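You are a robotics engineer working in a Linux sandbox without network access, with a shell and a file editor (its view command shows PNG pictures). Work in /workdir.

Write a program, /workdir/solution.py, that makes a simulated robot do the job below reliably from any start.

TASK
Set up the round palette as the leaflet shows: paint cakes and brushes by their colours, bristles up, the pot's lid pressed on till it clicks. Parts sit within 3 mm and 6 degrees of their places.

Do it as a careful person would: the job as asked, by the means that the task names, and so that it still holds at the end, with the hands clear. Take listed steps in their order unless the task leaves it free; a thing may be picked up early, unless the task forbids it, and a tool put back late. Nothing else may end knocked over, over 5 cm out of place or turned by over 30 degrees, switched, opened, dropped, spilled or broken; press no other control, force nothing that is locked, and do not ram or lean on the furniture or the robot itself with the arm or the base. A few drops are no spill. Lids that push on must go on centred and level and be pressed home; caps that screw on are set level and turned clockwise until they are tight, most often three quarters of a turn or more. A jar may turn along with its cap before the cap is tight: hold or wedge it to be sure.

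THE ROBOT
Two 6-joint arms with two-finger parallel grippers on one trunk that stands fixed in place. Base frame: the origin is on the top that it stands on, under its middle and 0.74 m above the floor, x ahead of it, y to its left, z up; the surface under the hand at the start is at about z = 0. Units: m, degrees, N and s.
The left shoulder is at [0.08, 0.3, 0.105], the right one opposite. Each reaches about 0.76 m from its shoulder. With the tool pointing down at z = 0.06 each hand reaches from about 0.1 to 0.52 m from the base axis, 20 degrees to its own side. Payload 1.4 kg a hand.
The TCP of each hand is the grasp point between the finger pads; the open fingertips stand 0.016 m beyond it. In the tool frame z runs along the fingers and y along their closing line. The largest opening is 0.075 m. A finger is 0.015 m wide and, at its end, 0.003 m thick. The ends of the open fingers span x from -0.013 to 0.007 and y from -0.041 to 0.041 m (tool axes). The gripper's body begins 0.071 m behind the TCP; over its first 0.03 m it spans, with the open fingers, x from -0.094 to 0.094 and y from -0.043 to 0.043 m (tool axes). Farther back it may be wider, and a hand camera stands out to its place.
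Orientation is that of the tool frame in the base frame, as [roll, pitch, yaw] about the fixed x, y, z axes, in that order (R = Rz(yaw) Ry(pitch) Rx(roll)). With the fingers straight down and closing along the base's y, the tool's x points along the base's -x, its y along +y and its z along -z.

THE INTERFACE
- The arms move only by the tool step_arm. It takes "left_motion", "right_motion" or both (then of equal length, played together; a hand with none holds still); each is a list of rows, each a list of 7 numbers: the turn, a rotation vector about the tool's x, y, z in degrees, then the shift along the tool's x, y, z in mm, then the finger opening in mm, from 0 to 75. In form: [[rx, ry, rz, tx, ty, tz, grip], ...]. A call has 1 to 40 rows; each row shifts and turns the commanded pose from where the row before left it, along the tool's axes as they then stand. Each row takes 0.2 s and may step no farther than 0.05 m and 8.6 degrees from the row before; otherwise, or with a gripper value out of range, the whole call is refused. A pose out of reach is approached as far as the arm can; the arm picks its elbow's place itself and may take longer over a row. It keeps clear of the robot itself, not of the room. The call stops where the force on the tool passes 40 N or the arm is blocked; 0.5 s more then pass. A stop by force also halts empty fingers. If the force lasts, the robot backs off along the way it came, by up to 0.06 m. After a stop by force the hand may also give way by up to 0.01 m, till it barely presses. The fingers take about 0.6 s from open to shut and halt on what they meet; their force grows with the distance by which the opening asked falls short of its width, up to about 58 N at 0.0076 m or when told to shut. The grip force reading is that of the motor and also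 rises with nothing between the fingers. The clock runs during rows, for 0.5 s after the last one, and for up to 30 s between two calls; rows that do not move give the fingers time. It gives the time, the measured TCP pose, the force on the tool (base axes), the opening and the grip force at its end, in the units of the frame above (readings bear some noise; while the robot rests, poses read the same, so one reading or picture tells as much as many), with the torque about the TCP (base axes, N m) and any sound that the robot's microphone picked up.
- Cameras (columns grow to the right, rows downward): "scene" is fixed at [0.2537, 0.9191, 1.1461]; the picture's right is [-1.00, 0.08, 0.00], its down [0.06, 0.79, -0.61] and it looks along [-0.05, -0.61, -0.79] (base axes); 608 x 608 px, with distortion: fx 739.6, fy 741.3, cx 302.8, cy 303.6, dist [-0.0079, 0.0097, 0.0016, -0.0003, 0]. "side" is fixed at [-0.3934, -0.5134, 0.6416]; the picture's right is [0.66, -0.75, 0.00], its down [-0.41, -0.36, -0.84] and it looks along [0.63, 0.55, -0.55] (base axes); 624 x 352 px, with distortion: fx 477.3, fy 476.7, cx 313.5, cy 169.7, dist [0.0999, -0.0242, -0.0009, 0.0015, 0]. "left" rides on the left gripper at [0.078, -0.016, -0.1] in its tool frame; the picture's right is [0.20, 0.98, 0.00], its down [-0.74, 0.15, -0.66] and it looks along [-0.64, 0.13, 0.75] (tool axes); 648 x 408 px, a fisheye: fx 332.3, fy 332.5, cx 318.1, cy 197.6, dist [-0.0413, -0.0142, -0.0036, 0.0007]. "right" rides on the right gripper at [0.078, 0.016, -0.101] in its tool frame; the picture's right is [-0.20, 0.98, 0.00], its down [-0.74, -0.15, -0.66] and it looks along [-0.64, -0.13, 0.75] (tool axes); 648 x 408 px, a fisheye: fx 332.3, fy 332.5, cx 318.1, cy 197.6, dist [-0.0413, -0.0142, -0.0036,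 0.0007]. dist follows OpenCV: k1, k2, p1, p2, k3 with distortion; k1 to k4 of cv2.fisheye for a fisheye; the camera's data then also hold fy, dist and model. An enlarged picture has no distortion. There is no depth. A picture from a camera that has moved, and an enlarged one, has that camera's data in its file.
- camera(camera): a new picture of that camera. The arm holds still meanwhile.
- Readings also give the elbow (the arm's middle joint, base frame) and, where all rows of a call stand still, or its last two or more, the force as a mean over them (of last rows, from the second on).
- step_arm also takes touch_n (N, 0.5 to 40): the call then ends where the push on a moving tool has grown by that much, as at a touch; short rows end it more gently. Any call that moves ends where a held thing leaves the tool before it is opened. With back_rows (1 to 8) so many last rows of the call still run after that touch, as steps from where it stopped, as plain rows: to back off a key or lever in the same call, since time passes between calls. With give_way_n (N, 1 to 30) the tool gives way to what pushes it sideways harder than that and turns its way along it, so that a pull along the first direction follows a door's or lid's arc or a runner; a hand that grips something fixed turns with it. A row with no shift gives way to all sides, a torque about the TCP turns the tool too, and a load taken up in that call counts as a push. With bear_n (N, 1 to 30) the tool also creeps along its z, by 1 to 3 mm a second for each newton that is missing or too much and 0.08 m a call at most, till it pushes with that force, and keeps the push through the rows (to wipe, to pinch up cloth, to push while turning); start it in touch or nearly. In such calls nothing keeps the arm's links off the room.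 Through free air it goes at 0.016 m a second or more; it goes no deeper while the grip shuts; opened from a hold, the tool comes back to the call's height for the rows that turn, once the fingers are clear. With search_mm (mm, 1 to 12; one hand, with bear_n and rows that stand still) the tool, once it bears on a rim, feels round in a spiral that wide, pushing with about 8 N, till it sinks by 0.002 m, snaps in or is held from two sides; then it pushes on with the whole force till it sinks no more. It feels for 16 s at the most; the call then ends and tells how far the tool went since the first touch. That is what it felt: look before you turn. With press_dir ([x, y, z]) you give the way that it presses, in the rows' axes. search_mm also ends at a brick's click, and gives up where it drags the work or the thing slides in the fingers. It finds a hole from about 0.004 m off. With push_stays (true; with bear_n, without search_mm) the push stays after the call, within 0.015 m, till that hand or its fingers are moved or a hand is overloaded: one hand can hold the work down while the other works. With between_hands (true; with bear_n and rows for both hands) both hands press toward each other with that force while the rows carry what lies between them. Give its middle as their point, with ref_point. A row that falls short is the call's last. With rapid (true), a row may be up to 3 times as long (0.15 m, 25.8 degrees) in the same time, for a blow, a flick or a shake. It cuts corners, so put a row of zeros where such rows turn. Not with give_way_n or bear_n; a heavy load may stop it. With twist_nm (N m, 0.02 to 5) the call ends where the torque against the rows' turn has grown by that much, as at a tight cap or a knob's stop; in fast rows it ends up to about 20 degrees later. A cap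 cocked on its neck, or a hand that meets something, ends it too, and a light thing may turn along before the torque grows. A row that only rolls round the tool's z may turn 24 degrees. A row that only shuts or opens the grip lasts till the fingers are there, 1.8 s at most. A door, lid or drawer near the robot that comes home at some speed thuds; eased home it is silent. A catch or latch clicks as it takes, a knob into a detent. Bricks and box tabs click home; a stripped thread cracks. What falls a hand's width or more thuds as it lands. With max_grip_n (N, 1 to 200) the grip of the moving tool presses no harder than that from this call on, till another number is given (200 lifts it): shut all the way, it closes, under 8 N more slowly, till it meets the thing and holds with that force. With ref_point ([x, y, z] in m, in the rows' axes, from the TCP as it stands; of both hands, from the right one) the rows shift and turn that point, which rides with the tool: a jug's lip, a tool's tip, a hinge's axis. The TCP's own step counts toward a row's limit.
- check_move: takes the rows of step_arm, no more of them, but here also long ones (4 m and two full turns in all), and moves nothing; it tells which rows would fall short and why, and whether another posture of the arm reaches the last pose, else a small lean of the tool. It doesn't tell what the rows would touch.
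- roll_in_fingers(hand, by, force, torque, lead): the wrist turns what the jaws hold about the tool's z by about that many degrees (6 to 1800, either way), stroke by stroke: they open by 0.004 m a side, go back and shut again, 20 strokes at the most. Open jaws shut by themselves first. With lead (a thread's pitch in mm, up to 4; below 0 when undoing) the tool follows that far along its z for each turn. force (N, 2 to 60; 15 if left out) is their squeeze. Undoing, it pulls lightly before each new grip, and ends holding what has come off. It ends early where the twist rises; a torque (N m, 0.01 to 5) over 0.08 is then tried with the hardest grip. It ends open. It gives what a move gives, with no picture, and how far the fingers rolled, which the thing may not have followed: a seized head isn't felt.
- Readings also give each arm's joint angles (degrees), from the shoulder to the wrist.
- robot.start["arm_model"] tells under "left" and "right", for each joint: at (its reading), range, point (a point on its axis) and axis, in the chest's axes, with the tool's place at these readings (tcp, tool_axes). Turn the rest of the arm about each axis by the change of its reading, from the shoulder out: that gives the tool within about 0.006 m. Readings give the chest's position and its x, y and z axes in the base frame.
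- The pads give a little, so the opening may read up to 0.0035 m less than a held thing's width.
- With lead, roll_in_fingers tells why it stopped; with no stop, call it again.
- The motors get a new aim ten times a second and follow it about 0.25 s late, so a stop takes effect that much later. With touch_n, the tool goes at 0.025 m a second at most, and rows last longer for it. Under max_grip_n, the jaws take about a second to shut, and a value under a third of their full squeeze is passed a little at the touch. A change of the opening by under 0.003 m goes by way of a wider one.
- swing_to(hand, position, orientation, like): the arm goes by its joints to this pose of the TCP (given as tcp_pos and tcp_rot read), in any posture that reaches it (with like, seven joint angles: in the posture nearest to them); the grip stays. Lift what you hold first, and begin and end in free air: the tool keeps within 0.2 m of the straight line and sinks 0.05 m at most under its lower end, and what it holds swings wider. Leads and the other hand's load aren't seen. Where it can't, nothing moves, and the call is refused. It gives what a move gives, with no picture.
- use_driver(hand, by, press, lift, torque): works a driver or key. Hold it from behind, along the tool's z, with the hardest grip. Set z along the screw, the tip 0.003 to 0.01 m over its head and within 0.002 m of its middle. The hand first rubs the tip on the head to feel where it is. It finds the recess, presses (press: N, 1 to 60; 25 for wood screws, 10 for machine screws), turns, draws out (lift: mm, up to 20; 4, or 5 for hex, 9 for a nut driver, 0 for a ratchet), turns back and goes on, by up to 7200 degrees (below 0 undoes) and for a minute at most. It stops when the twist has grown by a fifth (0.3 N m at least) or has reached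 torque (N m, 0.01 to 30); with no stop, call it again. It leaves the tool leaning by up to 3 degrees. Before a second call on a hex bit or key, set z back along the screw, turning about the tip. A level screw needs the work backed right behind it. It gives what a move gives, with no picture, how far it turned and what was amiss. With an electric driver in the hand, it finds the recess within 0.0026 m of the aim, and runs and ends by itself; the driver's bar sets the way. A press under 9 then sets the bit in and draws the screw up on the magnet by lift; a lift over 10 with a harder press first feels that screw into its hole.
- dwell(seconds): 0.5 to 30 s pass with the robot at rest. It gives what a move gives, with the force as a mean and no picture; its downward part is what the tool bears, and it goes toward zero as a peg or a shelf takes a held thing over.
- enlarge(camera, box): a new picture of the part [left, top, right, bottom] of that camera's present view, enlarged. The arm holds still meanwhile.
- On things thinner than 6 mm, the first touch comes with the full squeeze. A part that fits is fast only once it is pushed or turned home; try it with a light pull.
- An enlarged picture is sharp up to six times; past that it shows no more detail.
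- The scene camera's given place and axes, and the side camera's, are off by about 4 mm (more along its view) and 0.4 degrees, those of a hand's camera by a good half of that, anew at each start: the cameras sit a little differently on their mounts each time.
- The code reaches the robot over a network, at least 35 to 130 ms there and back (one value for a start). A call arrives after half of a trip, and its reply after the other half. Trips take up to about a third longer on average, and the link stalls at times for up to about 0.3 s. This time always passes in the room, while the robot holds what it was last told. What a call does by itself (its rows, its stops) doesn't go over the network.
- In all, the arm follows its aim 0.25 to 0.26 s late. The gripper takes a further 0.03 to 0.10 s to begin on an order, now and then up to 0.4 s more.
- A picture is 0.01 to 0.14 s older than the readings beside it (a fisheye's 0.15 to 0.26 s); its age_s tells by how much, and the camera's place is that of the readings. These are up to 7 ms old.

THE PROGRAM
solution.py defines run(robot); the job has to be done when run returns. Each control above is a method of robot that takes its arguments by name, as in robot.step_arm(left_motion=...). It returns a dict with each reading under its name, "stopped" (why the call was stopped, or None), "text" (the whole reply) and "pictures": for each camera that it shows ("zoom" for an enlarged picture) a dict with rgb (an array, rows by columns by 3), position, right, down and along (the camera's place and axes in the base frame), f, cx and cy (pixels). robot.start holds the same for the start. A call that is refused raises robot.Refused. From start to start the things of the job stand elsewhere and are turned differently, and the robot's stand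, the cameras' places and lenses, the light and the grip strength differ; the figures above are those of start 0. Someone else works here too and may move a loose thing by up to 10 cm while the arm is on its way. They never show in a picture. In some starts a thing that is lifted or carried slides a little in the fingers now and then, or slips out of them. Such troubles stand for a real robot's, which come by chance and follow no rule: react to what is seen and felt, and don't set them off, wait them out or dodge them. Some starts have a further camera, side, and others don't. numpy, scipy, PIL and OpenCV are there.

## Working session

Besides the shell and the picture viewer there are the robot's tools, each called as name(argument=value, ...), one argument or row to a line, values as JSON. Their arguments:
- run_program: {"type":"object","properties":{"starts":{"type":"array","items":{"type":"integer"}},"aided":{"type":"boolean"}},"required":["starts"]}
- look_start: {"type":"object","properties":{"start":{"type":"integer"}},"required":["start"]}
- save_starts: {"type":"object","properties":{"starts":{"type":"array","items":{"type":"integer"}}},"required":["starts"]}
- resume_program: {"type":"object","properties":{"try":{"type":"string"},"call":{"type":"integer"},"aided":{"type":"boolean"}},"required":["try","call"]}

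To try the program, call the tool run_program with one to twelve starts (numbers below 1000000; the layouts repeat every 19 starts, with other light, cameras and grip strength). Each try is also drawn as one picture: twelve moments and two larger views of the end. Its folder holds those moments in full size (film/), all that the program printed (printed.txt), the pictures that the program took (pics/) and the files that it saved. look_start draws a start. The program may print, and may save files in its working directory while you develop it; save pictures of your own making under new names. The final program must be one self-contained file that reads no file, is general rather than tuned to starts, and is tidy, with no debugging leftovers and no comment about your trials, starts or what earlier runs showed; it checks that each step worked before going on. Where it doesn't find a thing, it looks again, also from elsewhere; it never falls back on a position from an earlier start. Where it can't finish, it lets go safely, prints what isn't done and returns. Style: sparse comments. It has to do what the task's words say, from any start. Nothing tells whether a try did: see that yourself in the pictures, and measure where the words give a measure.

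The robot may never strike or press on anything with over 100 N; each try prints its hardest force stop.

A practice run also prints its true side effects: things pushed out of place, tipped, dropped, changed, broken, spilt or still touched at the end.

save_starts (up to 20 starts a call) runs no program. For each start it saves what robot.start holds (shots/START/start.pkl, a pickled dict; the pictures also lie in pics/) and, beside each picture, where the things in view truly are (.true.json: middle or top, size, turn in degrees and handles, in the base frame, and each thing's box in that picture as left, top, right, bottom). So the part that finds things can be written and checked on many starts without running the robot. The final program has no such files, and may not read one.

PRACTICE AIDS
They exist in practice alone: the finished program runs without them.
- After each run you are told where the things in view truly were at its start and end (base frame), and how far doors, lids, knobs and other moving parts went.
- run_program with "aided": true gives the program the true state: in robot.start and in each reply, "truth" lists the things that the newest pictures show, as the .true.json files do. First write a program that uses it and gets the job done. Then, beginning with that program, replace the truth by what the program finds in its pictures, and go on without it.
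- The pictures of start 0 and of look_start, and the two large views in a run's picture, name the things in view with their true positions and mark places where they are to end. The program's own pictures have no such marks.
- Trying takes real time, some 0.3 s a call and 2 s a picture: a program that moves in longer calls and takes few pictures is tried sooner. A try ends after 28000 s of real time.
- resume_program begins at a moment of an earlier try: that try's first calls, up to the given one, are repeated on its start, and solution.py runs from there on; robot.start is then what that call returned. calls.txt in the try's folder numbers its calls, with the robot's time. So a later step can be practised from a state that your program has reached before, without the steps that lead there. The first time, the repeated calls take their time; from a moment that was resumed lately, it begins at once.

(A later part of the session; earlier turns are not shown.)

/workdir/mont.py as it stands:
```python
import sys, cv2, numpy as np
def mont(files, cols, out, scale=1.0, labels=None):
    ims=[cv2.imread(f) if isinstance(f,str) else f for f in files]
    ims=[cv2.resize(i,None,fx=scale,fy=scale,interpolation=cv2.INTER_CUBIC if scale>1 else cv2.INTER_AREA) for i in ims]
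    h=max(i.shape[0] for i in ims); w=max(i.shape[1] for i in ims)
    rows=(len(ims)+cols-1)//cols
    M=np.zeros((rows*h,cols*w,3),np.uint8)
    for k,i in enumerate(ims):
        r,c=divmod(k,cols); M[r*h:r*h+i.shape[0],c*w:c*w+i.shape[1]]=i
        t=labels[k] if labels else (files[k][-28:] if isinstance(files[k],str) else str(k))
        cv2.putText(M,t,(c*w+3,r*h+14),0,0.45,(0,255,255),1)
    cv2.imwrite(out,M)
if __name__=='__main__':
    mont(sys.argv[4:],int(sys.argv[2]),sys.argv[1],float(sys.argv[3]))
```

```bash
cd /workdir && cat src/g_job.py
```

```text
# The job

def aimed(tool, grasp, goal):
    """The tool's pose nearest to the given one that brings a held part to a goal."""
    R = align((tool @ grasp)[:3, 2], goal[:3, 2]) @ tool[:3, :3]
    return pose(goal[:3, 3] - R @ grasp[:3, 3], R)


class Job:
    GRIP = 25

    def __init__(self, robot):
        self.robot = robot
        self.arms = [Arm(robot, hand) for hand in ('right', 'left')]
        self.steps = kit()
        self.parts = sum(self.steps, [])
        self.room = Room(self.arms, self.parts)
        self.sight = Sight(robot, self.room)
        self.finder = Finder(self.room)
        self.planner = Planner(self.room)
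        self.parked = set()

    def travel(self, arm, q, headroom=0.075):
        way = self.room.route(arm, q, headroom)
        if way is None:
            raise Setback('no clear way')
        self.parked.discard(arm)
        arm.follow(way, 0.7 if arm.held else 0.9)

    def park(self, arm, most=60):
        """Tucks an arm in, turned as far outward as the room allows."""
        q = self.room.TUCKED + np.outer(np.arange(most, -1, -10) * SIDE[arm.hand], np.eye(6)[0])
        room = self.room.clearance(arm, q)[1]
        self.travel(arm, q[np.argmax(room > min(0.04, room.max() - 0.001))], 0.09)
        self.parked.add(arm)

    def use(self, arm):
        for other in self.arms:
            if other is not arm and other not in self.parked:
                self.park(other)

    def find_palette(self):
        sight, room = self.sight, self.room
        views = [View(self.robot.start['pictures'][camera]) for camera in sight.fixes]
        for view in views:
            sight.mask_robot(view)
        sight.find_board(views)
        for most in (60, 100, 20):
            for arm in self.arms:
                self.park(arm, most)
            sight.find_board(views + [sight.overview(camera) for camera in sight.fixes])
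            sight.known = [camera for camera in sight.fixes if sight.register(camera)]
            if sight.known:
                views = [sight.overview(camera) for camera in sight.known]
                room.board = track(views, board_model, room.board, [0.02, 0.03, 1e-5, 1e-3, 1e-3, 2], (20, 12, 6, 3, 2)).T
                return
        raise Setback('the palette was not found')

    def calibrate(self, arm):
        """Looks at the palette from postures that differ as much as can be."""
        self.use(arm)
        sight, seen = self.sight, []
        weights = np.array([1.5, 1.5, 1, 1, 1.5, 0.6])
        for _ in range(16):
            known = len(arm.cal.sightings)
            q, _ = sight.outlooks(arm, self.room.palette[:3, 3], 0.2, 0.32, 0.1 if known > 2 else 0.13, 0.035, 1500)
            if len(q):
                novelty = np.min([length((q - old) * weights) for old in seen], 0) if seen else 0
                seen.append(q[np.argmax(novelty - 0.3 * length((q - arm.q) * weights))])
                self.travel(arm, seen[-1], 0.11)
                sight.calibrate(arm, sight.snap(arm), rough=known < 5)
            if len(arm.cal.sightings) == 4 and arm.cal.sigma[1, 0] > 0.001:
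                sight.find_fingers(arm)
            if len(arm.cal.sightings) >= 10:
                return
        raise Setback('the %s hand could not be calibrated' % arm.hand)

    # Looking for parts

    def look(self, target, near=0.19, far=0.26, before=()):
        """Brings a hand's camera to see a point, from another side than the views before; gives its arm."""
        arms = sorted(self.arms, key=lambda arm: length(arm.base[:3, 3] - target) + 0.08 * (arm in self.parked))
        for (more, aside), arm in itertools.product(((0, 0.2), (0.06, 0.7), (0.2, 0.7)), arms):
            q, ray = self.sight.outlooks(arm, target, near, far + more, count=1000, aside=aside)
            cost = length(q - arm.q) + 2 * angle(ray, -Z)
            for view in before:
                cost += 12 * (40 - angle(ray, target - view.eye)).clip(0)
            for k in np.argsort(cost)[:3]:
                self.use(arm)
                if self.room.route(arm, q[k]) is not None:
                    self.travel(arm, q[k])
                    return arm
        return None

    def tour(self, first=None):
        """Views of the whole table, from the fixed cameras and then from the hands; those near a point first."""
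        room = self.room

        def ordered(P):
            return P if first is None else P[np.argsort(length(P - first))]
        for arm in self.arms:
            if arm not in self.parked:
                self.park(arm)
        for centre in ordered(apply(room.board, grid([0], [-0.38, 0, 0.38], [0]))):
            for camera in self.sight.known:
                yield self.sight.overview(camera, centre + grid([-0.22, 0.22], [-0.2, 0.2], [0]))
        stops = [(x, side * y, 0) for side in (-1, 1) for x, y in ((-0.13, 0.2), (0.1, 0.22), (0.08, 0.44), (-0.12, 0.44))]
        stops += [(-0.1, 0, 0), (0.12, 0, 0)] if first is not None else []
        for target in ordered(apply(room.board, np.array(stops))):
            arm = self.look(target, 0.26, 0.33)
            if arm:
                yield self.sight.snap(arm)

    def survey(self):
        """Finds all parts: the big ones first, and the rest once more when their rivals are known."""
        views = list(self.tour())
        for part in 2 * sorted(self.parts, key=lambda part: -part.radius * part.height):
            if part.T is None and self.finder.find(part, views) and part.slim:
                if part.centre[2] > BOARD[2] + 0.011:
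                    self.room.rails += part.rails()

    def search(self, part):
        """Looks for a lost part, first round where it was last seen."""
        views = []
        arm = self.look(part.last, 0.27, 0.34) if part.last is not None else None
        first = [self.sight.snap(arm)] if arm else []
        for view in itertools.chain(first, self.tour(self.room.palette[:3, 3] if part.last is None else part.last)):
            views.append(view)
            if self.finder.find(part, views):
                return
        raise Setback('it is nowhere to be seen')

    def examine(self, part):
        """Measures a part's pose from two sides."""
        views = []
        for _ in range(2):
            arm = self.look(part.centre, before=views)
            if arm:
                views.append(self.sight.snap(arm))
        views = self.finder.witnesses(part, part.T, views)
        if views:
            T = self.finder.confirm(part, views)
            part.lose()
            part.T = T
            if T is None and not self.finder.find(part, views):
                raise Setback('it is not where it was')

    def watch(self, view, part):
        """Checks a part and its neighbours in a close view, and follows those that have been moved."""
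        near = [other for other in self.room.loose() if not other.placed and length(other.centre - part.centre) < 0.15]
        for other in near:
            if other is part or self.finder.visible(other, other.T, view)[1] > 0.85:
                T = self.finder.confirm(other, [view])
                if T is None:
                    other.lose()
                elif other is part:
                    part.T = T
        for other in near:
            if other.T is None:
                other.sure = False
                self.finder.find(other, [view])

    # Handling parts

    def lower(self, arm, goal, way=Z, past=0.0):
        """Goes down to a pose in short stages, till it is there or held up; gives the way that is left."""
        while True:
            wanted = max((arm.tool - goal)[:3, 3] @ way - 0.009, -past)
            wanted = wanted if wanted > 0.002 else -past
            arm.move(shifted(goal, wanted * way), 0.25)
            left = (arm.tool - goal)[:3, 3] @ way
            dbg('  lower %.1f' % (wanted * 1e3), (arm.tool - goal)[:3, 3] * 1e3, arm.force)
            if left > wanted + 0.0035 or wanted <= 0:
                return left

    def take(self, part, plan):
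        arm, pick, up = plan.arm, plan.pick, upward(plan.pick)
        self.use(arm)
        arm.opening = plan.opening
        self.travel(arm, arm.solve(shifted(pick, Planner.HOVER * up)))
        for height in (Planner.HOVER, 0.016):
            if height < Planner.HOVER:
                arm.move(shifted(pick, (height + (0.008 if part.height > 0.05 else 0)) * up), 0.4)
            centre, axis = part.centre, part.T[:3, 2]
            self.watch(self.sight.snap(arm), part)
            if part.T is None or length(part.centre - centre) > 0.012 or angle(part.T[:3, 2], axis) > 12:
                raise Setback('it has been moved')
            pick = pose(part.centre, align(axis, part.T[:3, 2])) @ shifted(pick, -centre)
            ground, other = self.room.clearance(arm, arm.solve(pick[None]), but=part)
            if other[0] < -0.001 or ground[0] < -0.002:
                raise Setback('there is no room for the fingers')
            pick = shifted(pick, max(0.0003 - ground[0], 0) * Z)
        if self.lower(arm, pick, up) > 0.003:
            self.planner.spurned.append((arm, pick))
            raise Setback('the fingers met something')
        if apart(arm.tool, pick)[0] > 0.0012:
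            arm.move(pick, 0.2)
        arm.grip(0, self.GRIP)
        arm.step(arm.still(2))
        dbg('  gripped', arm.width, (arm.tool - pick)[:3, 3] * 1e3, arm.force)
        if abs(arm.width + 0.001 - 2 * part.radius) > 0.003:
            self.planner.spurned.append((arm, pick))
            arm.grip(plan.opening)
            part.sure = False
            raise Setback('the grasp missed')
        arm.held, arm.grasp = part, inv(arm.tool) @ part.T
        arm.grasp[1, 3] -= apply(arm.grasp, part.middle)[1]
        arm.move(shifted(arm.tool, 0.025 * Z), 0.3)
        self.regard(arm)

    def regard(self, arm):
        """Checks that a part is still held, and how; gives the view."""
        view = self.sight.snap(arm)
        if not arm.holds() or not self.finder.held(arm, view):
            raise Setback('it is not held properly')
        return view

    def release(self, arm):
        part = arm.held
        part.T = arm.tool @ arm.grasp
        arm.grip(2 * part.radius + Planner.PLAY)
        arm.held = None
        self.withdraw(arm, part)

    def withdraw(self, arm, part):
        if part.slim and abs(part.T[2, 2]) > 0.7:
            arm.move(shifted(arm.tool, -0.04 * arm.tool[:3, 2]), 0.3)
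        else:
            arm.move(shifted(arm.tool, Planner.HOVER * upward(arm.tool)), 0.3)

    def set_aside(self, arm, put):
        """Sets the held part down with the tool turned and placed as put, at the height that it needs."""
        part = arm.held

        def goal():
            T = put @ arm.grasp
            centre = apply(T, part.middle)
            return shifted(put, (self.room.level(centre) + part.drop(T[:3, 2]) - centre[2]) * Z)
        self.travel(arm, arm.solve(shifted(goal(), 0.02 * Z)), 0.05)
        self.regard(arm)
        self.lower(arm, goal())
        self.release(arm)
        views = [self.sight.snap(arm)]
        part.lose()
        part.sure = self.finder.find(part, views) and self.finder.stood(part, part.T) is not None

    def seat(self, arm, put):
        """Sets the held part into its seat."""
        part, room = arm.held, self.room
        goal = aimed(put, arm.grasp, room.palette @ part.seat)
        if self.planner.strain(arm, goal[None], 2 * part.radius + Planner.PLAY, part, part.depth + 0.02)[0] > 60:
            cost, puts = self.planner.seating(arm, part, inv(arm.grasp)[None])
            if cost[0] == np.inf:
                raise Setback('it cannot be set in as it is held')
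            goal = puts[0]
        self.travel(arm, arm.solve(shifted(goal, (part.depth + 0.018) * Z)), 0.05)
        for attempt in range(3):
            for turn in range(4):
                view = self.regard(arm)
                seat = self.sight.follow_palette(view) @ part.seat
                goal = aimed(goal, arm.grasp, seat)
                off = (inv(seat) @ part.T)[:3, 3]
                dbg('  off', off * 1e3)
                if length(off[:2]) > 0.015:
                    self.travel(arm, arm.solve(shifted(goal, (part.depth + 0.018) * Z)), 0.05)
                elif turn and length(off[:2]) < 0.0012 or turn == 3:
                    break
                else:
                    arm.move(shifted(goal, (part.depth + 0.005) * Z), 0.3)
            left = self.lower(arm, goal, past=0.0007)
            if left > 0.003 and part.name == 'lid':
                left = self.press(arm, goal)
            if left > 0.003 and attempt:
                reply = arm.step(arm.still(3), bear_n=5, search_mm=4, press_dir=(-arm.tool[2, :3]).tolist())
                left = (arm.tool - goal)[2, 3]
                dbg('  search', left, reply['text'][-300:])
            if left < 0.003:
                break
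            arm.move(shifted(arm.tool, (part.depth + 0.01 - left) * Z), 0.3)
        else:
            raise Setback('it did not go in')
        self.release(arm)
        part.T = seat
        view = self.sight.snap(arm)
        self.judge(part, [view], self.sight.follow_palette(view))

    def press(self, arm, goal):
        for k in range(8):
            reply = arm.step([[0, 0, 0, *(-2.0 * arm.tool[2, :3]), 0]] + arm.still(2))
            dbg('  press', (arm.tool - goal)[:3, 3] * 1e3, arm.force, reply.get('sound'), reply['stopped'], list(reply)[:0])
            if reply['stopped'] or 'click' in reply['text']:
                break
        return (arm.tool - goal)[2, 3]

    def judge(self, part, views, palette):
        """Notes whether the views show a part in its seat."""
        fit = self.finder.fit(part, views, palette @ part.seat, [0.003, 0.003, 0.002, 2, 2, 2], (8, 5, 3, 2))
        error = inv(palette @ part.seat) @ fit.T
        shift, tilt = length(apply(error, part.middle) - part.middle), angle(error[:3, 2], Z)
        colour = unlike(self.finder.colour(part, fit.T, views), part.tint)
        dbg('  judge', part.name, '%.2f' % fit.share, (apply(error, part.middle) - part.middle) * 1e3, 'tilt %.1f colour %.1f' % (tilt, colour))
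        part.placed = fit.share > 0.45 and colour < 4 and shift < 0.0028 and tilt < 5
        if part.placed:
            part.T = self.room.palette @ part.seat
        else:
            part.sure = False

    def recover(self):
        """Frees the hands after a setback, setting down what they hold."""
        for arm in self.arms:
            part = arm.held
            if part is not None and not arm.holds():
                part.T = arm.tool @ arm.grasp
                part.lose()
                arm.held = None
            elif part is not None:
                put = self.planner.shelving(arm, part)
                if put is not None:
                    self.set_aside(arm, put)
            if arm.held is None and self.room.lowest(arm, arm.q) < 0.05:
                arm.move(shifted(arm.tool, Planner.HOVER * upward(arm.tool)), 0.3)

    def install(self, part):
        for _ in range(12):
            try:
                self.recover()
                if part.T is None:
                    self.search(part)
                if not part.sure:
                    self.examine(part)
                    part.sure = True
                plan = self.planner.plan(part)
                dbg('=====', part.name, 'call', REC.n, 'cost %.0f' % plan.cost, plan.arm and (plan.arm.hand, plan.final, plan.opening, plan.arm.solve(plan.pick).round(), plan.arm.solve(plan.put).round()))
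                if plan.cost == np.inf:
                    part.sure = False
                    raise Setback('there is no way to grasp it')
                self.take(part, plan)
                if plan.final:
                    self.seat(plan.arm, plan.put)
                else:
                    self.set_aside(plan.arm, plan.put)
                if part.placed:
                    return
            except (Setback, self.robot.Refused) as setback:
                print('%s: %s' % (part.name, setback))
                dbg('SETBACK', part.name, setback, 'call', REC.n)

    def work(self):
        self.find_palette()
        for arm in self.arms:
            self.calibrate(arm)
        self.survey()
        for part in self.parts:
            part.sure = part.T is not None and (part.slim or self.finder.stood(part, part.T) is not None)
        for part in self.parts:
            self.install(part)
        for arm in self.arms:
            self.park(arm)


def run(robot):
    job = Job(robot)
    job.work()
    print('not done:', [part.name for part in job.parts if not part.placed])
```

View /workdir/start0/pics/000_scene.png

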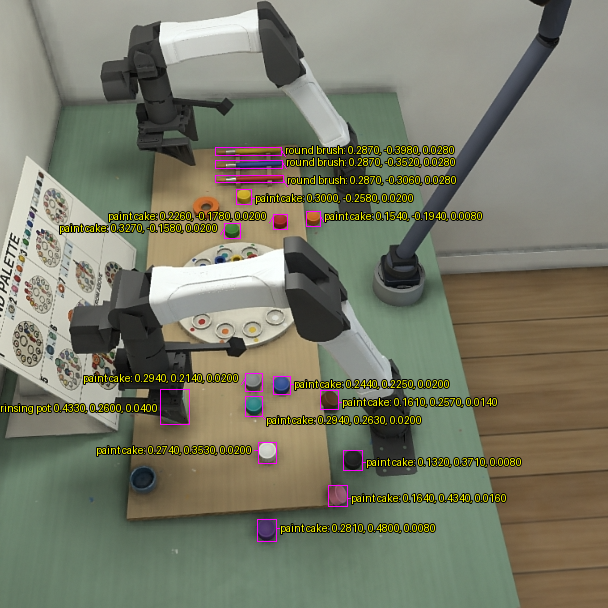

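```bash
cd /workdir && ls runs | tail -20; wc -l runs/009_*/dev.log; grep -E "=====|SETBACK|STOPPED|TEXT|REFUSED" runs/009_start0/dev.log | cut -c1-260 | head -80
```

```text
002_start2
003_start2
004_start0
004_start4
005_start12
005_start4
006_start14
006_start3
006_start4
007_start4
007_start9
008_start15
008_start18
009_start0
009_start15
009_start18
009_start9
   828 runs/009_start0/dev.log
  1134 runs/009_start15/dev.log
   828 runs/009_start18/dev.log
  1002 runs/009_start9/dev.log
  3792 total
===== pink cake call 79 cost 32 ('left', True, np.float64(0.044), array([ 87., -28., 152.,  52.,  45.,  80.]), array([-44.,  34.,  79.,  65.,  -3., 102.]))
TEXT call 85 ["left hand out of reach, approached as far as the arm can: row 2 (row 2: the arm would meet the robot's body; short by 0.003 m and 0.0 degrees)", "left joints allow a turn about the tool's z of: [40.0, 0.0]"] None
SETBACK pink cake the fingers met something call 85
===== pink cake call 86 cost 33 ('left', True, np.float64(0.044), array([105., -16., 154.,  51.,  35., -77.]), array([-36.,  37.,  71.,  61.,  -4., -40.]))
TEXT call 88 ["left hand out of reach, approached as far as the arm can: row 4 (row 4: the arm would meet the robot's body; short by 0.006 m and 0.0 degrees)", "left joints allow a turn about the tool's z of: [0.0, -20.0]"] None
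TEXT call 90 ["left hand out of reach, approached as far as the arm can: row 2 (row 2: the arm would meet the robot's body; short by 0.005 m and 1.0 degrees)", "left joints allow a turn about the tool's z of: [0.0, -20.0]"] None
TEXT call 92 ["left hand out of reach, approached as far as the arm can: row 2 (row 2: the arm would meet the robot's body; short by 0.003 m and 1.0 degrees)", "left joints allow a turn about the tool's z of: [0.0, -20.0]"] None
SETBACK pink cake the fingers met something call 92
===== pink cake call 93 cost 57 ('left', True, np.float64(0.044), array([ 85., -30., 152.,  51.,  44.,  77.]), array([-44.,  34.,  79.,  65.,  -3., 102.]))
SETBACK pink cake the fingers met something call 99
===== pink cake call 100 cost 57 ('left', True, np.float64(0.044), array([105., -17., 154.,  51.,  35., -78.]), array([-36.,  37.,  71.,  61.,  -4., -40.]))
TEXT call 102 ["left hand out of reach, approached as far as the arm can: row 4 (row 4: the arm would meet the robot's body; short by 0.005 m and 0.0 degrees)", "left joints allow a turn about the tool's z of: [0.0, -10.0]"] None
TEXT call 104 ["left hand out of reach, approached as far as the arm can: row 2 (row 2: the arm would meet the robot's body; short by 0.005 m and 1.0 degrees)", "left joints allow a turn about the tool's z of: [0.0, -10.0]"] None
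TEXT call 106 ["left hand out of reach, approached as far as the arm can: row 2 (row 2: the arm would meet the robot's body; short by 0.003 m and 1.0 degrees)", "left joints allow a turn about the tool's z of: [0.0, -10.0]"] None
SETBACK pink cake the fingers met something call 106
===== pink cake call 107 cost 74 ('left', True, np.float64(0.044), array([ 93., -19., 150.,  50.,  50.,  58.]), array([-41.,  36.,  75.,  69.,   3., 104.]))
SETBACK pink cake it has been moved call 110
===== pink cake call 111 cost 93 ('left', True, np.float64(0.044), array([ 95., -12., 147.,  53.,  53.,  61.]), array([-24.,  36.,  80.,  63.,  21., -99.]))
TEXT call 114 ["left hand out of reach, approached as far as the arm can: row 3 (row 3: the arm would meet the robot's body; short by 0.005 m and 2.0 degrees)", "left joints allow a turn about the tool's z of: [0.0, -10.0]"] None
SETBACK pink cake there is no room for the fingers call 115
===== pink cake call 116 cost 108 ('left', True, np.float64(0.044), array([ 84., -30., 154.,  47.,  46.,  73.]), array([-19.,  37.,  83.,  60.,  33., -94.]))
SETBACK pink cake it cannot be set in as it is held call 126
===== pink cake call 135 cost 8 ('left', True, np.float64(0.044), array([ 72.,   2., 126.,  52.,   1., -53.]), array([-41.,  36.,  75.,  69.,   3., 104.]))
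SETBACK pink cake it cannot be set in as it is held call 145
===== pink cake call 160 cost 8 ('left', True, np.float64(0.044), array([ 71.,   2., 126.,  52.,   1., -44.]), array([-41.,  36.,  75.,  69.,   3., 104.]))
SETBACK pink cake it cannot be set in as it is held call 170
===== pink cake call 179 cost 8 ('left', True, np.float64(0.044), array([ 71.,   2., 126.,  52.,   1., -44.]), array([-41.,  36.,  75.,  69.,   3., 104.]))
SETBACK pink cake it cannot be set in as it is held call 189
===== pink cake call 204 cost 8 ('left', True, np.float64(0.044), array([ 71.,   2., 126.,  52.,   1., -44.]), array([-41.,  36.,  75.,  69.,   3., 104.]))
SETBACK pink cake it cannot be set in as it is held call 214
===== pink cake call 229 cost 8 ('left', True, np.float64(0.044), array([ 71.,   2., 126.,  52.,   1., -44.]), array([-41.,  36.,  75.,  69.,   3., 104.]))
SETBACK pink cake it cannot be set in as it is held call 239
===== red cake call 248 cost 21 ('right', True, np.float64(0.044), array([ 21., -17., 140.,  52.,  -7.,  88.]), array([  58.,   48.,   53.,   72.,    5., -105.]))
SETBACK red cake it cannot be set in as it is held call 260
===== red cake call 269 cost 20 ('right', True, np.float64(0.044), array([ 56., -11., 135.,  51.,   5., -87.]), array([  58.,   48.,   53.,   72.,    5., -105.]))
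===== orange cake call 287 cost 18 ('right', True, np.float64(0.044), array([ 44., -21., 144.,  52.,  -1.,  31.]), array([52., 49., 51., 75., -1., 99.]))
===== yellow cake call 306 cost 8 ('right', True, np.float64(0.044), array([ 22.,  -7., 131.,  51.,  -1., -92.]), array([ 67.,  43.,  61.,  70.,  -1., -96.]))
SETBACK yellow cake it cannot be set in as it is held call 316
===== yellow cake call 331 cost 6 ('right', True, np.float64(0.044), array([ 27.,  -0., 125.,  51.,  -1., -26.]), array([ 67.,  43.,  61.,  70.,  -1., -96.]))
SETBACK yellow cake it has been moved call 333
===== yellow cake call 340 cost 6 ('right', True, np.float64(0.044), array([ 27.,  -0., 125.,  51.,  -1., -26.]), array([ 67.,  43.,  61.,  70.,  -1., -96.]))
===== green cake call 361 cost 6 ('right', True, np.float64(0.044), array([ 21.,   8., 116.,  51.,  -1.,  78.]), array([ 37.,   7., 113.,  54.,  -1.,  94.]))
===== teal cake call 380 cost 38 ('left', False, np.float64(0.044), array([  3.,  -2., 128.,  55.,   2., -82.]), array([-72.,   6., 121.,  52.,   3.,  -7.]))
===== teal cake call 400 cost 26 ('left', True, np.float64(0.044), array([-72.,  -6., 132.,  41.,   1., -17.]), array([-53.,  47.,  53.,  69.,  10.,  32.]))
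===== blue cake call 419 cost 28 ('left', True, np.float64(0.044), array([-20., -16., 138.,  46.,   0., -15.]), array([-47.,  50.,  50.,  68.,   4.,  -2.]))
===== purple cake call 437 cost 21 ('left', True, np.float64(0.044), array([ 32.,   8., 120.,  52.,   2.,  87.]), array([-46.,  45.,  59.,  76.,   3.,  99.]))
===== white cake call 459 cost 1 ('left', True, np.float64(0.044), array([ 18.,   2., 123.,  55.,   2., -17.]), array([-57.,   5., 116.,  58.,   3.,  89.]))
===== grey cake call 478 cost 2 ('left', True, np.float64(0.044), array([-27.,   3., 123.,  55.,   3.,  58.]), array([-64.,  15., 105.,  60.,   3.,  52.]))
SETBACK grey cake it has been moved call 482
===== grey cake call 487 cost 106 ('left', False, np.float64(0.044), array([-16.,  15., 111.,  63.,   4., -14.]), array([  3.,  -9., 138.,  44.,  44.,  75.]))
SETBACK grey cake it has been moved call 489
===== grey cake call 494 cost 89 ('left', False, np.float64(0.044), array([-51., -10., 152.,  30., -35., 100.]), array([  5.,  -6., 136.,  45.,  44.,  78.]))
SETBACK grey cake it has been moved call 496
===== grey cake call 501 cost 2 ('left', True, np.float64(0.044), array([-27.,   3., 123.,  55.,   3.,  58.]), array([-64.,  15., 105.,  60.,   3.,  52.]))
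SETBACK grey cake it has been moved call 505
===== grey cake call 510 cost 2 ('left', True, np.float64(0.044), array([-27.,   3., 123.,  55.,   3.,  58.]), array([-64.,  15., 105.,  60.,   3.,  52.]))
SETBACK grey cake it has been moved call 514
===== grey cake call 519 cost 2 ('left', True, np.float64(0.044), array([-27.,   3., 123.,  55.,   3.,  58.]), array([-64.,  15., 105.,  60.,   3.,  52.]))
SETBACK grey cake it has been moved call 523
===== grey cake call 528 cost inf ('right', True, np.float64(0.044), array([ 70.,  94.,  89., 155., -38., 113.]), array([ 68.,   4., 119.,  22.,   3.,   4.]))
SETBACK grey cake there is no way to grasp it call 528
===== grey cake call 528 cost inf ('right', True, np.float64(0.044), array([ 70.,  94.,  89., 155., -38., 113.]), array([ 68.,   4., 119.,  22.,   3.,   4.]))
SETBACK grey cake there is no way to grasp it call 528
===== grey cake call 528 cost inf ('right', True, np.float64(0.044), array([ 70.,  94.,  89., 155., -38., 113.]), array([ 68.,   4., 119.,  22.,   3.,   4.]))
SETBACK grey cake there is no way to grasp it call 528
===== grey cake call 528 cost inf ('right', True, np.float64(0.044), array([ 70.,  94.,  89., 155., -38., 113.]), array([ 68.,   4., 119.,  22.,   3.,   4.]))
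SETBACK grey cake there is no way to grasp it call 528
===== grey cake call 528 cost inf ('right', True, np.float64(0.044), array([ 70.,  94.,  89., 155., -38., 113.]), array([ 68.,   4., 119.,  22.,   3.,   4.]))
SETBACK grey cake there is no way to grasp it call 528
===== grey cake call 528 cost inf ('right', True, np.float64(0.044), array([ 70.,  94.,  89., 155., -38., 113.]), array([ 68.,   4., 119.,  22.,   3.,   4.]))
SETBACK grey cake there is no way to grasp it call 528
===== black cake call 528 cost 9 ('left', True, np.float64(0.044), array([ 32., -29., 149.,  60.,   2.,  37.]), array([-69.,  19.,  99.,  61.,   3.,  87.]))
SETBACK black cake no clear way call 528
===== black cake call 528 cost 9 ('left', True, np.float64(0.044), array([ 32., -29., 149.,  60.,   2.,  37.]), array([-69.,  19.,  99.,  61.,   3.,  87.]))
SETBACK black cake no clear way call 528
===== black cake call 528 cost 9 ('left', True, np.float64(0.044), array([ 32., -29., 149.,  60.,   2.,  37.]), array([-69.,  19.,  99.,  61.,   3.,  87.]))
SETBACK black cake no clear way call 528
===== black cake call 528 cost 9 ('left', True, np.float64(0.044), array([ 32., -29., 149.,  60.,   2.,  37.]), array([-69.,  19.,  99.,  61.,   3.,  87.]))
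SETBACK black cake no clear way call 528
===== black cake call 528 cost 9 ('left', True, np.float64(0.044), array([ 32., -29., 149.,  60.,   2.,  37.]), array([-69.,  19.,  99.,  61.,   3.,  87.]))
```

```bash
cd /workdir && cat dev.py pics.py off.py /tmp/t4.py; ls runs/009_start0 runs/009_start0/pics | head -30
```

```text
import glob,pickle,json,sys,time,os
import numpy as np, cv2
from mont import mont
for _f in sorted(glob.glob('/workdir/src/*.py')): exec(compile(open(_f).read(),_f,'exec'))
np.set_printoptions(precision=3,suppress=True,linewidth=170)
OY={k:o for o,ks in {0:(0,3),-.1:(4,6,7,10,12,16,17,18),-.2:(1,2,5,8,11,13,14,15),.1:(9,)}.items() for k in ks}
def shot(k): return pickle.load(open(f'/workdir/shots/{k}/start.pkl','rb'))
def bgr(v): return np.ascontiguousarray(v.rgb[...,::-1])
def overlay(v,items,sc=1,im=None,tubes=()):
    if im is None: im=cv2.resize(bgr(v),None,fx=sc,fy=sc,interpolation=cv2.INTER_CUBIC)
    for model,T in items:
        P,uv,n,t,w=expected_edges(v,model,T,tubes)
        for p in (uv+.5)*sc-.5: cv2.circle(im,(int(p[0]*8),int(p[1]*8)),6,(255,0,255),-1,cv2.LINE_AA,3)
    return im
def crop(im,c,half):
    c=np.int32(c); im=cv2.copyMakeBorder(im,half,half,half,half,cv2.BORDER_CONSTANT); c=np.clip(c,0,np.array(im.shape[1::-1])-2*half); return im[c[1]:c[1]+2*half,c[0]:c[0]+2*half]
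def picfile(run,n):
    n=sum(l.split()[-1] in('camera','enlarge') for l in open(f'/workdir/runs/{run}/calls.txt').readlines()[:n])
    f=sorted((f for f in glob.glob(f'/workdir/runs/{run}/pics/*.png') if '/000_' not in f),key=lambda f:int(os.path.basename(f).split('_')[0]))[n-1]; p=json.load(open(f[:-3]+'json')); p['rgb']=cv2.imread(f)[...,::-1].copy(); return p
def records(run):
    f=open(f'/workdir/runs/{run}/rec.pkl','rb'); L=[]
    while True:
        try: L.append(pickle.load(f))
        except EOFError: return L
class End(BaseException): pass
class Replay:
    replay=True
    class Refused(Exception): pass
    def __init__(s,run,upto=10**9):
        s.run=run; s.L=records(run); s.n=0; s.upto=upto; s.files=sorted((f for f in glob.glob(f'/workdir/runs/{run}/pics/*.png') if not os.path.basename(f).startswith('000_')),key=lambda f:int(os.path.basename(f).split('_')[0])); s.k=0
        s.start=s.L[0][2]
        for c,p in s.start['pictures'].items(): p['rgb']=cv2.imread(f'/workdir/runs/{run}/pics/000_{c}.png')[...,::-1].copy()
    def __getattr__(s,name):
        def call(**k):
            s.n+=1
            if s.n>=len(s.L) or s.n>s.upto: raise End('end of record at %d'%s.n)
            nm,kk,r=s.L[s.n]
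            if nm!=name or set(kk)!=set(k): raise End('diverged at %d: %s vs %s'%(s.n,nm,name))
            if isinstance(r,str): raise s.Refused(r)
            r=dict(r); r['pictures']={c:dict(p) for c,p in r['pictures'].items()}
            for p in r['pictures'].values(): p['rgb']=cv2.imread(s.files[s.k])[...,::-1].copy(); s.k+=1
            return r
        return call
def dbg(*a): print(*a)
from dev import *
def calls(run): return [l.split()[-1] for l in open(f'/workdir/runs/{run}/calls.txt')]
def picnums(run,a,b):
    c=calls(run); return [n for n in range(a,min(b,len(c))+1) if c[n-1] in('camera','enlarge')]
if __name__=='__main__':
    run=sys.argv[1]; ims=[]; ns=[]
    for spec in sys.argv[2].split(','):
        a,b=(map(int,spec.split('-')) if '-' in spec else (int(spec),)*2)
        ns+=picnums(run,a,b)
    for n in ns:
        im=picfile(run,n)['rgb'][...,::-1].copy()
        if im.shape[:2]!=(408,648):
            im=cv2.resize(im,(int(im.shape[1]*408/im.shape[0]),408),interpolation=cv2.INTER_AREA)[:,:648]; im=cv2.copyMakeBorder(im,0,0,0,648-im.shape[1],cv2.BORDER_CONSTANT)
        cv2.putText(im,str(n),(40,24),0,.8,(255,255,255),2); ims.append(im)
    print(ns); mont(ims,int(sys.argv[3]) if len(sys.argv)>3 else 2,'v/a.png',float(sys.argv[4]) if len(sys.argv)>4 else 1.0)
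from dev import *
NAMES=[n+' cake' for n in 'yellow orange red pink purple blue teal green brown black grey white'.split()]+['blue brush','yellow brush','red brush','pot']
class Stub:
    def __init__(s,start): s.start=start
def load007(k):
    run=f'007_start{k}'
    out,pal,board=pickle.load(open(f'runs/{run}/out.pkl','rb'))
    start=shot(k); robot=Stub(start)
    parts=sum(kit(),[])
    room=Room([Arm(robot,h) for h in('right','left')],parts); room.palette=shifted(pal,.002*Z); room.board=board
    sight=Sight(robot,room)
    views=[]
    for t,hand,T,free,n in out:
        v=View(picfile(run,n)); v.T=shifted(T,.002*Z); v.free=free; sight.balance(v); v.n=n; v.t=t; v.hand=hand; views.append(v)
    truth=json.load(open(glob.glob(f'shots/{k}/pics/*scene*.true.json')[0]))['things']
    return room,sight,views,dict(zip(NAMES,truth))
import sys; sys.path.insert(0,'/workdir')
from off import *
def world(k):
    robot=Stub(shot(k)); parts=sum(kit(),[])
    room=Room([Arm(robot,h) for h in('right','left')],parts)
    room.palette=pose([.315,.008+OY[k],FLOOR]); room.board=pose([.333,.008+OY[k],.012])
    truth=json.load(open(glob.glob(f'shots/{k}/pics/*scene*.true.json')[0]))['things']
    tr=dict(zip(NAMES,truth))
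    for p in parts:
        t=tr.get(p.name)
        if t is None or t['name'].split()[-1]!=p.name.split()[-1]: continue
        c=np.array(t['centre'])
        if p.slim: p.T=p.posed(c-.0225*X,X); continue
        ax=Z
        if t['tilt']:
            out=-X if c[0]<.2 else Y
            ax=unit(Z*np.cos(np.radians(t['tilt']))+out*np.sin(np.radians(t['tilt'])))
        p.T=p.posed(c,ax)
    for a in room.arms: a.q=room.TUCKED+np.eye(6)[0]*60*SIDE[a.hand]
    return room
if __name__=='__main__':
  for k in map(int,sys.argv[1:]):
    room=world(k); pl=Planner(room)
    for p in room.parts:
        if p.T is None: continue
        t=time.time(); P=pl.plan(p); t=time.time()-t
        if P.cost<35: pass
        elif np.isfinite(P.cost):
            print(k,'%-13s'%p.name,(p.centre*1e3).round(),'tilt %2d'%angle(p.T[:3,2],Z),P.arm.hand,'' if P.final else 'STAGE %s'%(P.put[:3,3]*1e3).round(),'op %d'%(P.opening*1e3),'cost %3d'%P.cost,'pick tilt %2d put tilt %2d'%(angle(P.pick[:3,2],-Z),angle(P.put[:3,2],-Z)),P.arm.solve(P.pick).round(),P.arm.solve(P.put).round(),'%.1fs'%t)
        else: print(k,'%-13s'%p.name,(p.centre*1e3).round(),'tilt %2d'%angle(p.T[:3,2],Z),'NONE')
        p.T=room.palette@p.seat
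runs/009_start0:
calls.txt
dev.log
film
film.png
pics
printed.txt
solution.py

runs/009_start0/pics:
000_left.json
000_left.png
000_right.json
000_right.png
000_scene.json
000_scene.png
000_side.json
000_side.png
004_scene.json
004_scene.png
005_side.json
005_side.png
006_zoom.json
006_zoom.png
007_zoom.json
007_zoom.png
008_scene.json
008_scene.png
009_side.json
009_side.png
```

```bash
cd /workdir && head -5 runs/009_start0/printed.txt; tail -5 runs/009_start0/printed.txt; awk '/===== grey cake call 478/,/call 528/' runs/009_start0/dev.log | cut -c1-200 | head -70; python3 pics.py 009_start0 478-489 2
```

```text
pink cake: the fingers met something
pink cake: the fingers met something
pink cake: the fingers met something
pink cake: the fingers met something
pink cake: it has been moved
red brush: there is no room for the fingers
red brush: there is no room for the fingers
red brush: there is no room for the fingers
not done: ['pink cake', 'grey cake', 'black cake', 'brown cake', 'blue brush', 'yellow brush', 'red brush']
calls 984 t 1870.6 real 2033 cpu 307
===== grey cake call 478 cost 2 ('left', True, np.float64(0.044), array([-27.,   3., 123.,  55.,   3.,  58.]), array([-64.,  15., 105.,  60.,   3.,  52.]))
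  confirm grey cake 0.58 colour 0.8 [-0.0625  1.0018  0.1457] 0.0
  confirm brown cake 0.78 colour 0.4 [ 0.0566 -0.0269 -0.8101] 0.9
  confirm pot 0.62 colour 0.5 [ 1.3821  1.0874 -0.7293] 0.0
  confirm grey cake 0.42 colour 1.1 [-0.0253  0.1051  0.0392] 0.0
  confirm brown cake 0.70 colour 0.3 [-0.2128  0.04   -0.8176] 0.9
  confirm pot 0.61 colour 0.4 [ 1.331   1.3089 -0.6681] 0.0
found grey cake [0.5304 0.1929 0.0085] tilt 31 ['0.41'] 1
SETBACK grey cake it has been moved call 482
  confirm grey cake 0.19 colour 1.7 [ 5.0644  2.0356 -1.8292] 8.8
found grey cake [0.2831 0.2208 0.0266] tilt 87 ['0.65'] 2
===== grey cake call 487 cost 106 ('left', False, np.float64(0.044), array([-16.,  15., 111.,  63.,   4., -14.]), array([  3.,  -9., 138.,  44.,  44.,  75.]))
  confirm grey cake 0.30 colour 0.4 [ 4.5894  0.442  -1.911 ] 7.8
found grey cake [0.2141 0.0546 0.0424] tilt 37 ['0.38'] 1
SETBACK grey cake it has been moved call 489
  confirm grey cake 0.19 colour 2.2 [-7.0608  1.7023  3.4545] 1.6
found grey cake [0.295  0.2224 0.0283] tilt 99 ['0.59', '0.38', '0.49', '0.42'] 2
===== grey cake call 494 cost 89 ('left', False, np.float64(0.044), array([-51., -10., 152.,  30., -35., 100.]), array([  5.,  -6., 136.,  45.,  44.,  78.]))
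  confirm grey cake 0.23 colour 0.3 [-3.1324 -0.3566 -2.3675] 9.0
found grey cake [0.29   0.2198 0.0154] tilt 10 ['0.92'] 1
SETBACK grey cake it has been moved call 496
  confirm grey cake 0.82 colour 0.2 [-1.2512  0.7112  4.5967] 10.3
===== grey cake call 501 cost 2 ('left', True, np.float64(0.044), array([-27.,   3., 123.,  55.,   3.,  58.]), array([-64.,  15., 105.,  60.,   3.,  52.]))
  confirm grey cake 0.53 colour 0.7 [ 0.5994 -0.3192 -0.0246] 0.0
  confirm brown cake 0.82 colour 0.4 [ 0.0848 -0.1872 -0.6688] 0.7
  confirm pot 0.64 colour 0.5 [ 1.3938  0.4    -0.6525] 0.0
  confirm grey cake 0.38 colour 1.1 [-0.0747  0.1971 -0.0487] 0.0
  confirm brown cake 0.73 colour 0.4 [-0.0385  0.0161 -0.5877] 0.9
  confirm pot 0.60 colour 0.4 [ 1.2125  0.935  -0.669 ] 0.0
found grey cake [0.5293 0.1896 0.0088] tilt 31 ['0.37'] 1
SETBACK grey cake it has been moved call 505
  confirm grey cake 0.20 colour 1.7 [-1.1093 -0.7022 -2.1507] 16.4
found grey cake [0.2899 0.2202 0.02  ] tilt 0 ['0.81'] 2
===== grey cake call 510 cost 2 ('left', True, np.float64(0.044), array([-27.,   3., 123.,  55.,   3.,  58.]), array([-64.,  15., 105.,  60.,   3.,  52.]))
  confirm grey cake 0.60 colour 0.8 [-0.6235  0.07   -0.0062] 0.0
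  confirm brown cake 0.77 colour 0.4 [-0.0201 -0.3194 -0.793 ] 0.7
  confirm pot 0.61 colour 0.5 [ 1.5262  0.3974 -0.7419] 0.0
  confirm grey cake 0.43 colour 1.1 [-0.1477  0.4367 -0.0091] 0.0
  confirm brown cake 0.74 colour 0.4 [-0.2123 -0.1607 -0.7083] 1.1
  confirm pot 0.64 colour 0.5 [ 1.2074  1.269  -0.6901] 0.0
found grey cake [0.5386 0.1959 0.006 ] tilt 22 ['0.37'] 1
SETBACK grey cake it has been moved call 514
  confirm grey cake 0.32 colour 2.3 [ 3.5971  5.9467 -2.288 ] 3.4
found grey cake [0.2896 0.2204 0.0199] tilt 0 ['0.78', '0.37'] 2
===== grey cake call 519 cost 2 ('left', True, np.float64(0.044), array([-27.,   3., 123.,  55.,   3.,  58.]), array([-64.,  15., 105.,  60.,   3.,  52.]))
  confirm grey cake 0.54 colour 0.8 [-0.2375 -0.4831  0.0826] 0.0
  confirm brown cake 0.75 colour 0.4 [ 0.3149 -0.2568 -0.5195] 0.9
  confirm pot 0.65 colour 0.5 [ 1.6638  0.2697 -0.7393] 0.0
  confirm grey cake 0.43 colour 1.1 [ 0.0373  0.4341 -0.0096] 0.0
  confirm brown cake 0.77 colour 0.3 [ 0.0714 -0.0874 -0.4685] 0.8
  confirm pot 0.60 colour 0.4 [ 1.3654  1.3098 -0.605 ] 0.0
found grey cake [0.0938 0.2488 0.0123] tilt 40 ['0.40', '0.41'] 1
SETBACK grey cake it has been moved call 523
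  confirm grey cake 0.17 colour 1.5 [-5.0044 -9.9601  1.3998] 19.4
found grey cake [ 0.0238 -0.0104  0.009 ] tilt 108 ['0.53', '0.66'] 2
===== grey cake call 528 cost inf ('right', True, np.float64(0.044), array([ 70.,  94.,  89., 155., -38., 113.]), array([ 68.,   4., 119.,  22.,   3.,   4.]))
[478, 480, 482, 485, 487, 489]
```

View /workdir/v/a.png

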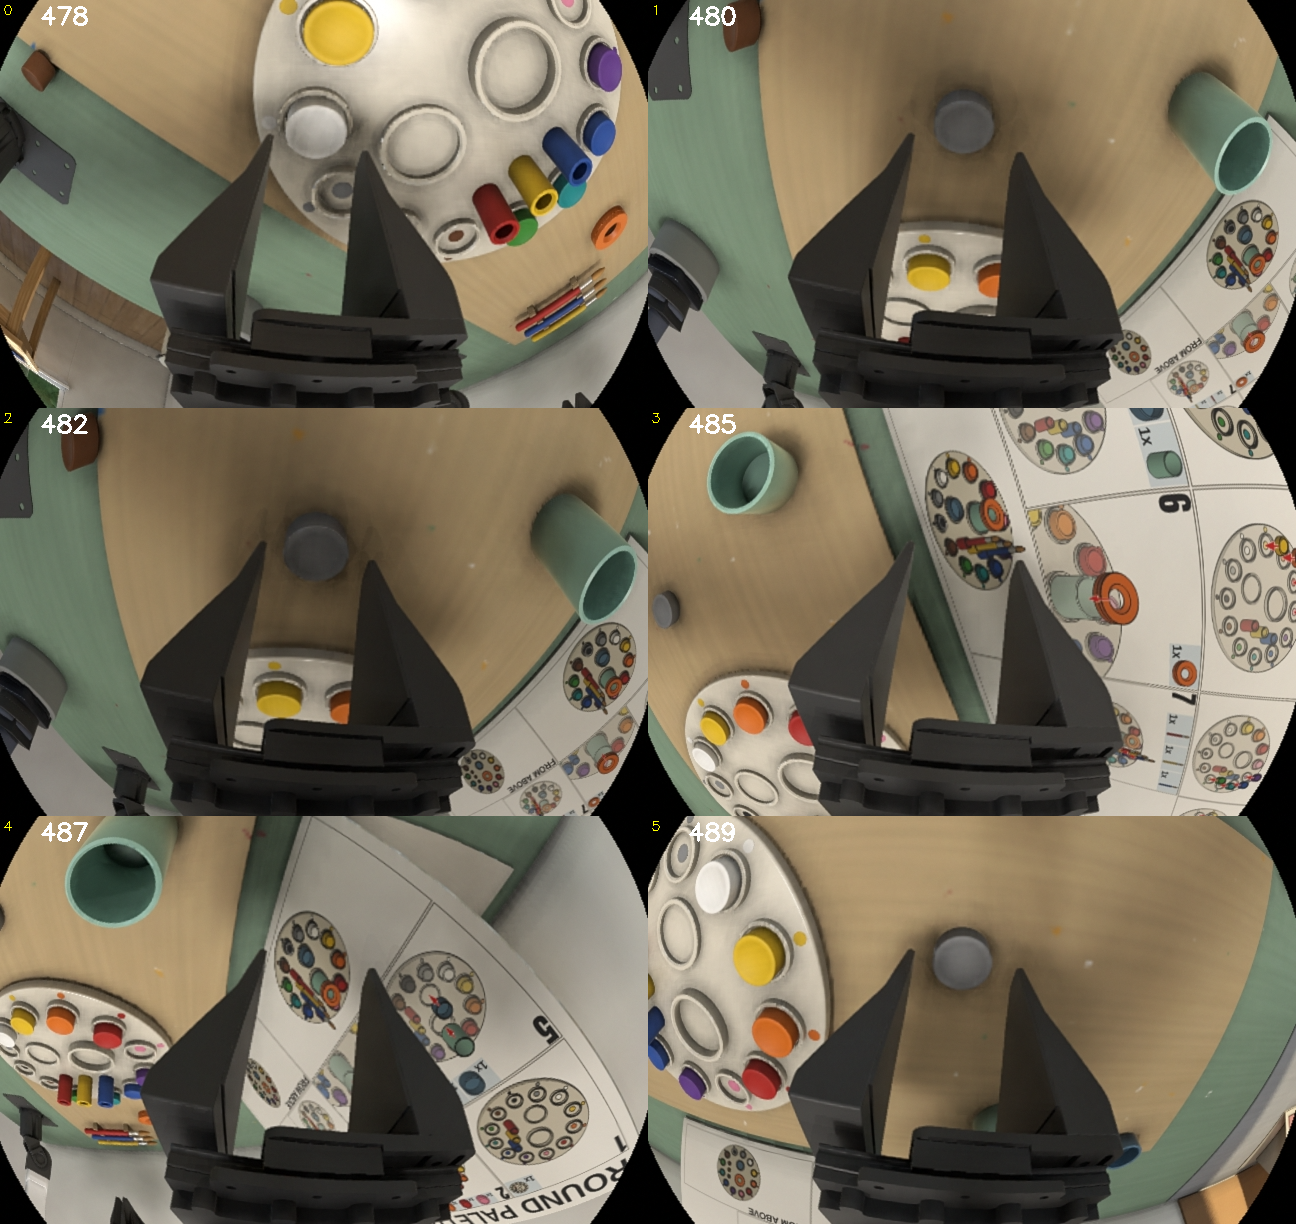

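```bash
cd /workdir && ls -la runs/008_start15 runs/007_start4 | head -30; for k in 15 9 18; do echo "## $k"; grep -E "=====|SETBACK|STOPPED|REFUSED" runs/009_start$k/dev.log | sed -E 's/np.float64//; s/array//g; s/ +/ /g' | cut -c1-110 | awk '/SETBACK|STOPPED|REFUSED/' | sed -E 's/SETBACK //' | awk '{k=$0; sub(/ call [0-9]+$/,"",k); if(k==p){c++; next} if(p!="")print l, (c?"x"c+1:""); p=k; l=$0; c=0} END{print l}' ; done
```

```text
runs/007_start4:
total 12284
drwxr-xr-x  4 agent agent     4096 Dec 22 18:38 .
drwxr-xr-x 19 agent agent     4096 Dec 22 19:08 ..
-rw-r--r--  1 agent agent     2047 Jan  1  1970 calls.txt
-rw-r--r--  1 agent agent     4233 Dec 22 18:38 dev.log
drwxr-xr-x  2 agent agent     4096 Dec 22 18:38 film
-rw-r--r--  1 agent agent  1249605 Jan  1  1970 film.png
-rw-r--r--  1 agent agent 11238605 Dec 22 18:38 out.pkl
drwxr-xr-x  2 agent agent     4096 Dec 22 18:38 pics
-rw-r--r--  1 agent agent       34 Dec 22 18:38 printed.txt
-rw-r--r--  1 agent agent    53186 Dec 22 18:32 solution.py

runs/008_start15:
total 18644
drwxr-xr-x  4 agent agent     4096 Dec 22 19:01 .
drwxr-xr-x 19 agent agent     4096 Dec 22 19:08 ..
-rw-r--r--  1 agent agent     4995 Jan  1  1970 calls.txt
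-rw-r--r--  1 agent agent    16820 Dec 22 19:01 dev.log
drwxr-xr-x  2 agent agent     4096 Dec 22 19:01 film
-rw-r--r--  1 agent agent  1336864 Jan  1  1970 film.png
-rw-r--r--  1 agent agent 17623953 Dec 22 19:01 out.pkl
drwxr-xr-x  2 agent agent    12288 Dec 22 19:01 pics
-rw-r--r--  1 agent agent       34 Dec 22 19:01 printed.txt
-rw-r--r--  1 agent agent    68772 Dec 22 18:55 solution.py
## 15
blue cake it cannot be set in as it is held call 234 
brown cake there is no way to grasp it call 551 
brown cake no clear way call 555 x11
pot it is not where it was call 920 x4
pot it has been moved call 999 
pot it is not where it was call 1003 
blue brush the palette is not in sight call 1328 
blue brush there is no way to grasp it call 1341 x11
red brush the palette is not in sight call 1422 
red brush there is no way to grasp it call 1434
## 9
yellow cake it is nowhere to be seen call 652 
yellow cake the fingers met something call 703 
dish it cannot be set in as it is held call 1086 
blue brush the palette is not in sight call 1191 
blue brush the grasp missed call 1201 
blue brush it is not where it was call 1206 x2
blue brush the grasp missed call 1221 x2
blue brush there is no way to grasp it call 1234 
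blue brush it is not where it was call 1237 
blue brush the grasp missed call 1248 x4
yellow brush there is no room for the fingers call 1280 
yellow brush it has been moved call 1282 x3
yellow brush there is no way to grasp it call 1306 
yellow brush there is no room for the fingers call 1312 
yellow brush it has been moved call 1314 x2
yellow brush there is no way to grasp it call 1328 x3
yellow brush there is no room for the fingers call 1342 
red brush the palette is not in sight call 1391 
red brush the grasp missed call 1401 
red brush it is not where it was call 1406 
red brush there is no way to grasp it call 1411 
red brush the grasp missed call 1422
## 18
red cake it has been moved call 94 
green cake it cannot be set in as it is held call 172 
lid it has been moved call 657 
blue brush the palette is not in sight call 797 
blue brush the grasp missed call 807 
blue brush there is no way to grasp it call 811 x2
blue brush the grasp missed call 826 x6
blue brush it is not where it was call 881 x2
yellow brush there is no room for the fingers call 888 x2
yellow brush it has been moved call 892 x3
yellow brush there is no way to grasp it call 926 x2
yellow brush there is no room for the fingers call 936 
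yellow brush it has been moved call 938 
yellow brush there is no way to grasp it call 950 x2
yellow brush there is no room for the fingers call 960 
red brush there is no room for the fingers call 962 
red brush it has been moved call 964 x2
red brush there is no room for the fingers call 992 x4
red brush it has been moved call 1000 x2
red brush there is no room for the fingers call 1018
```

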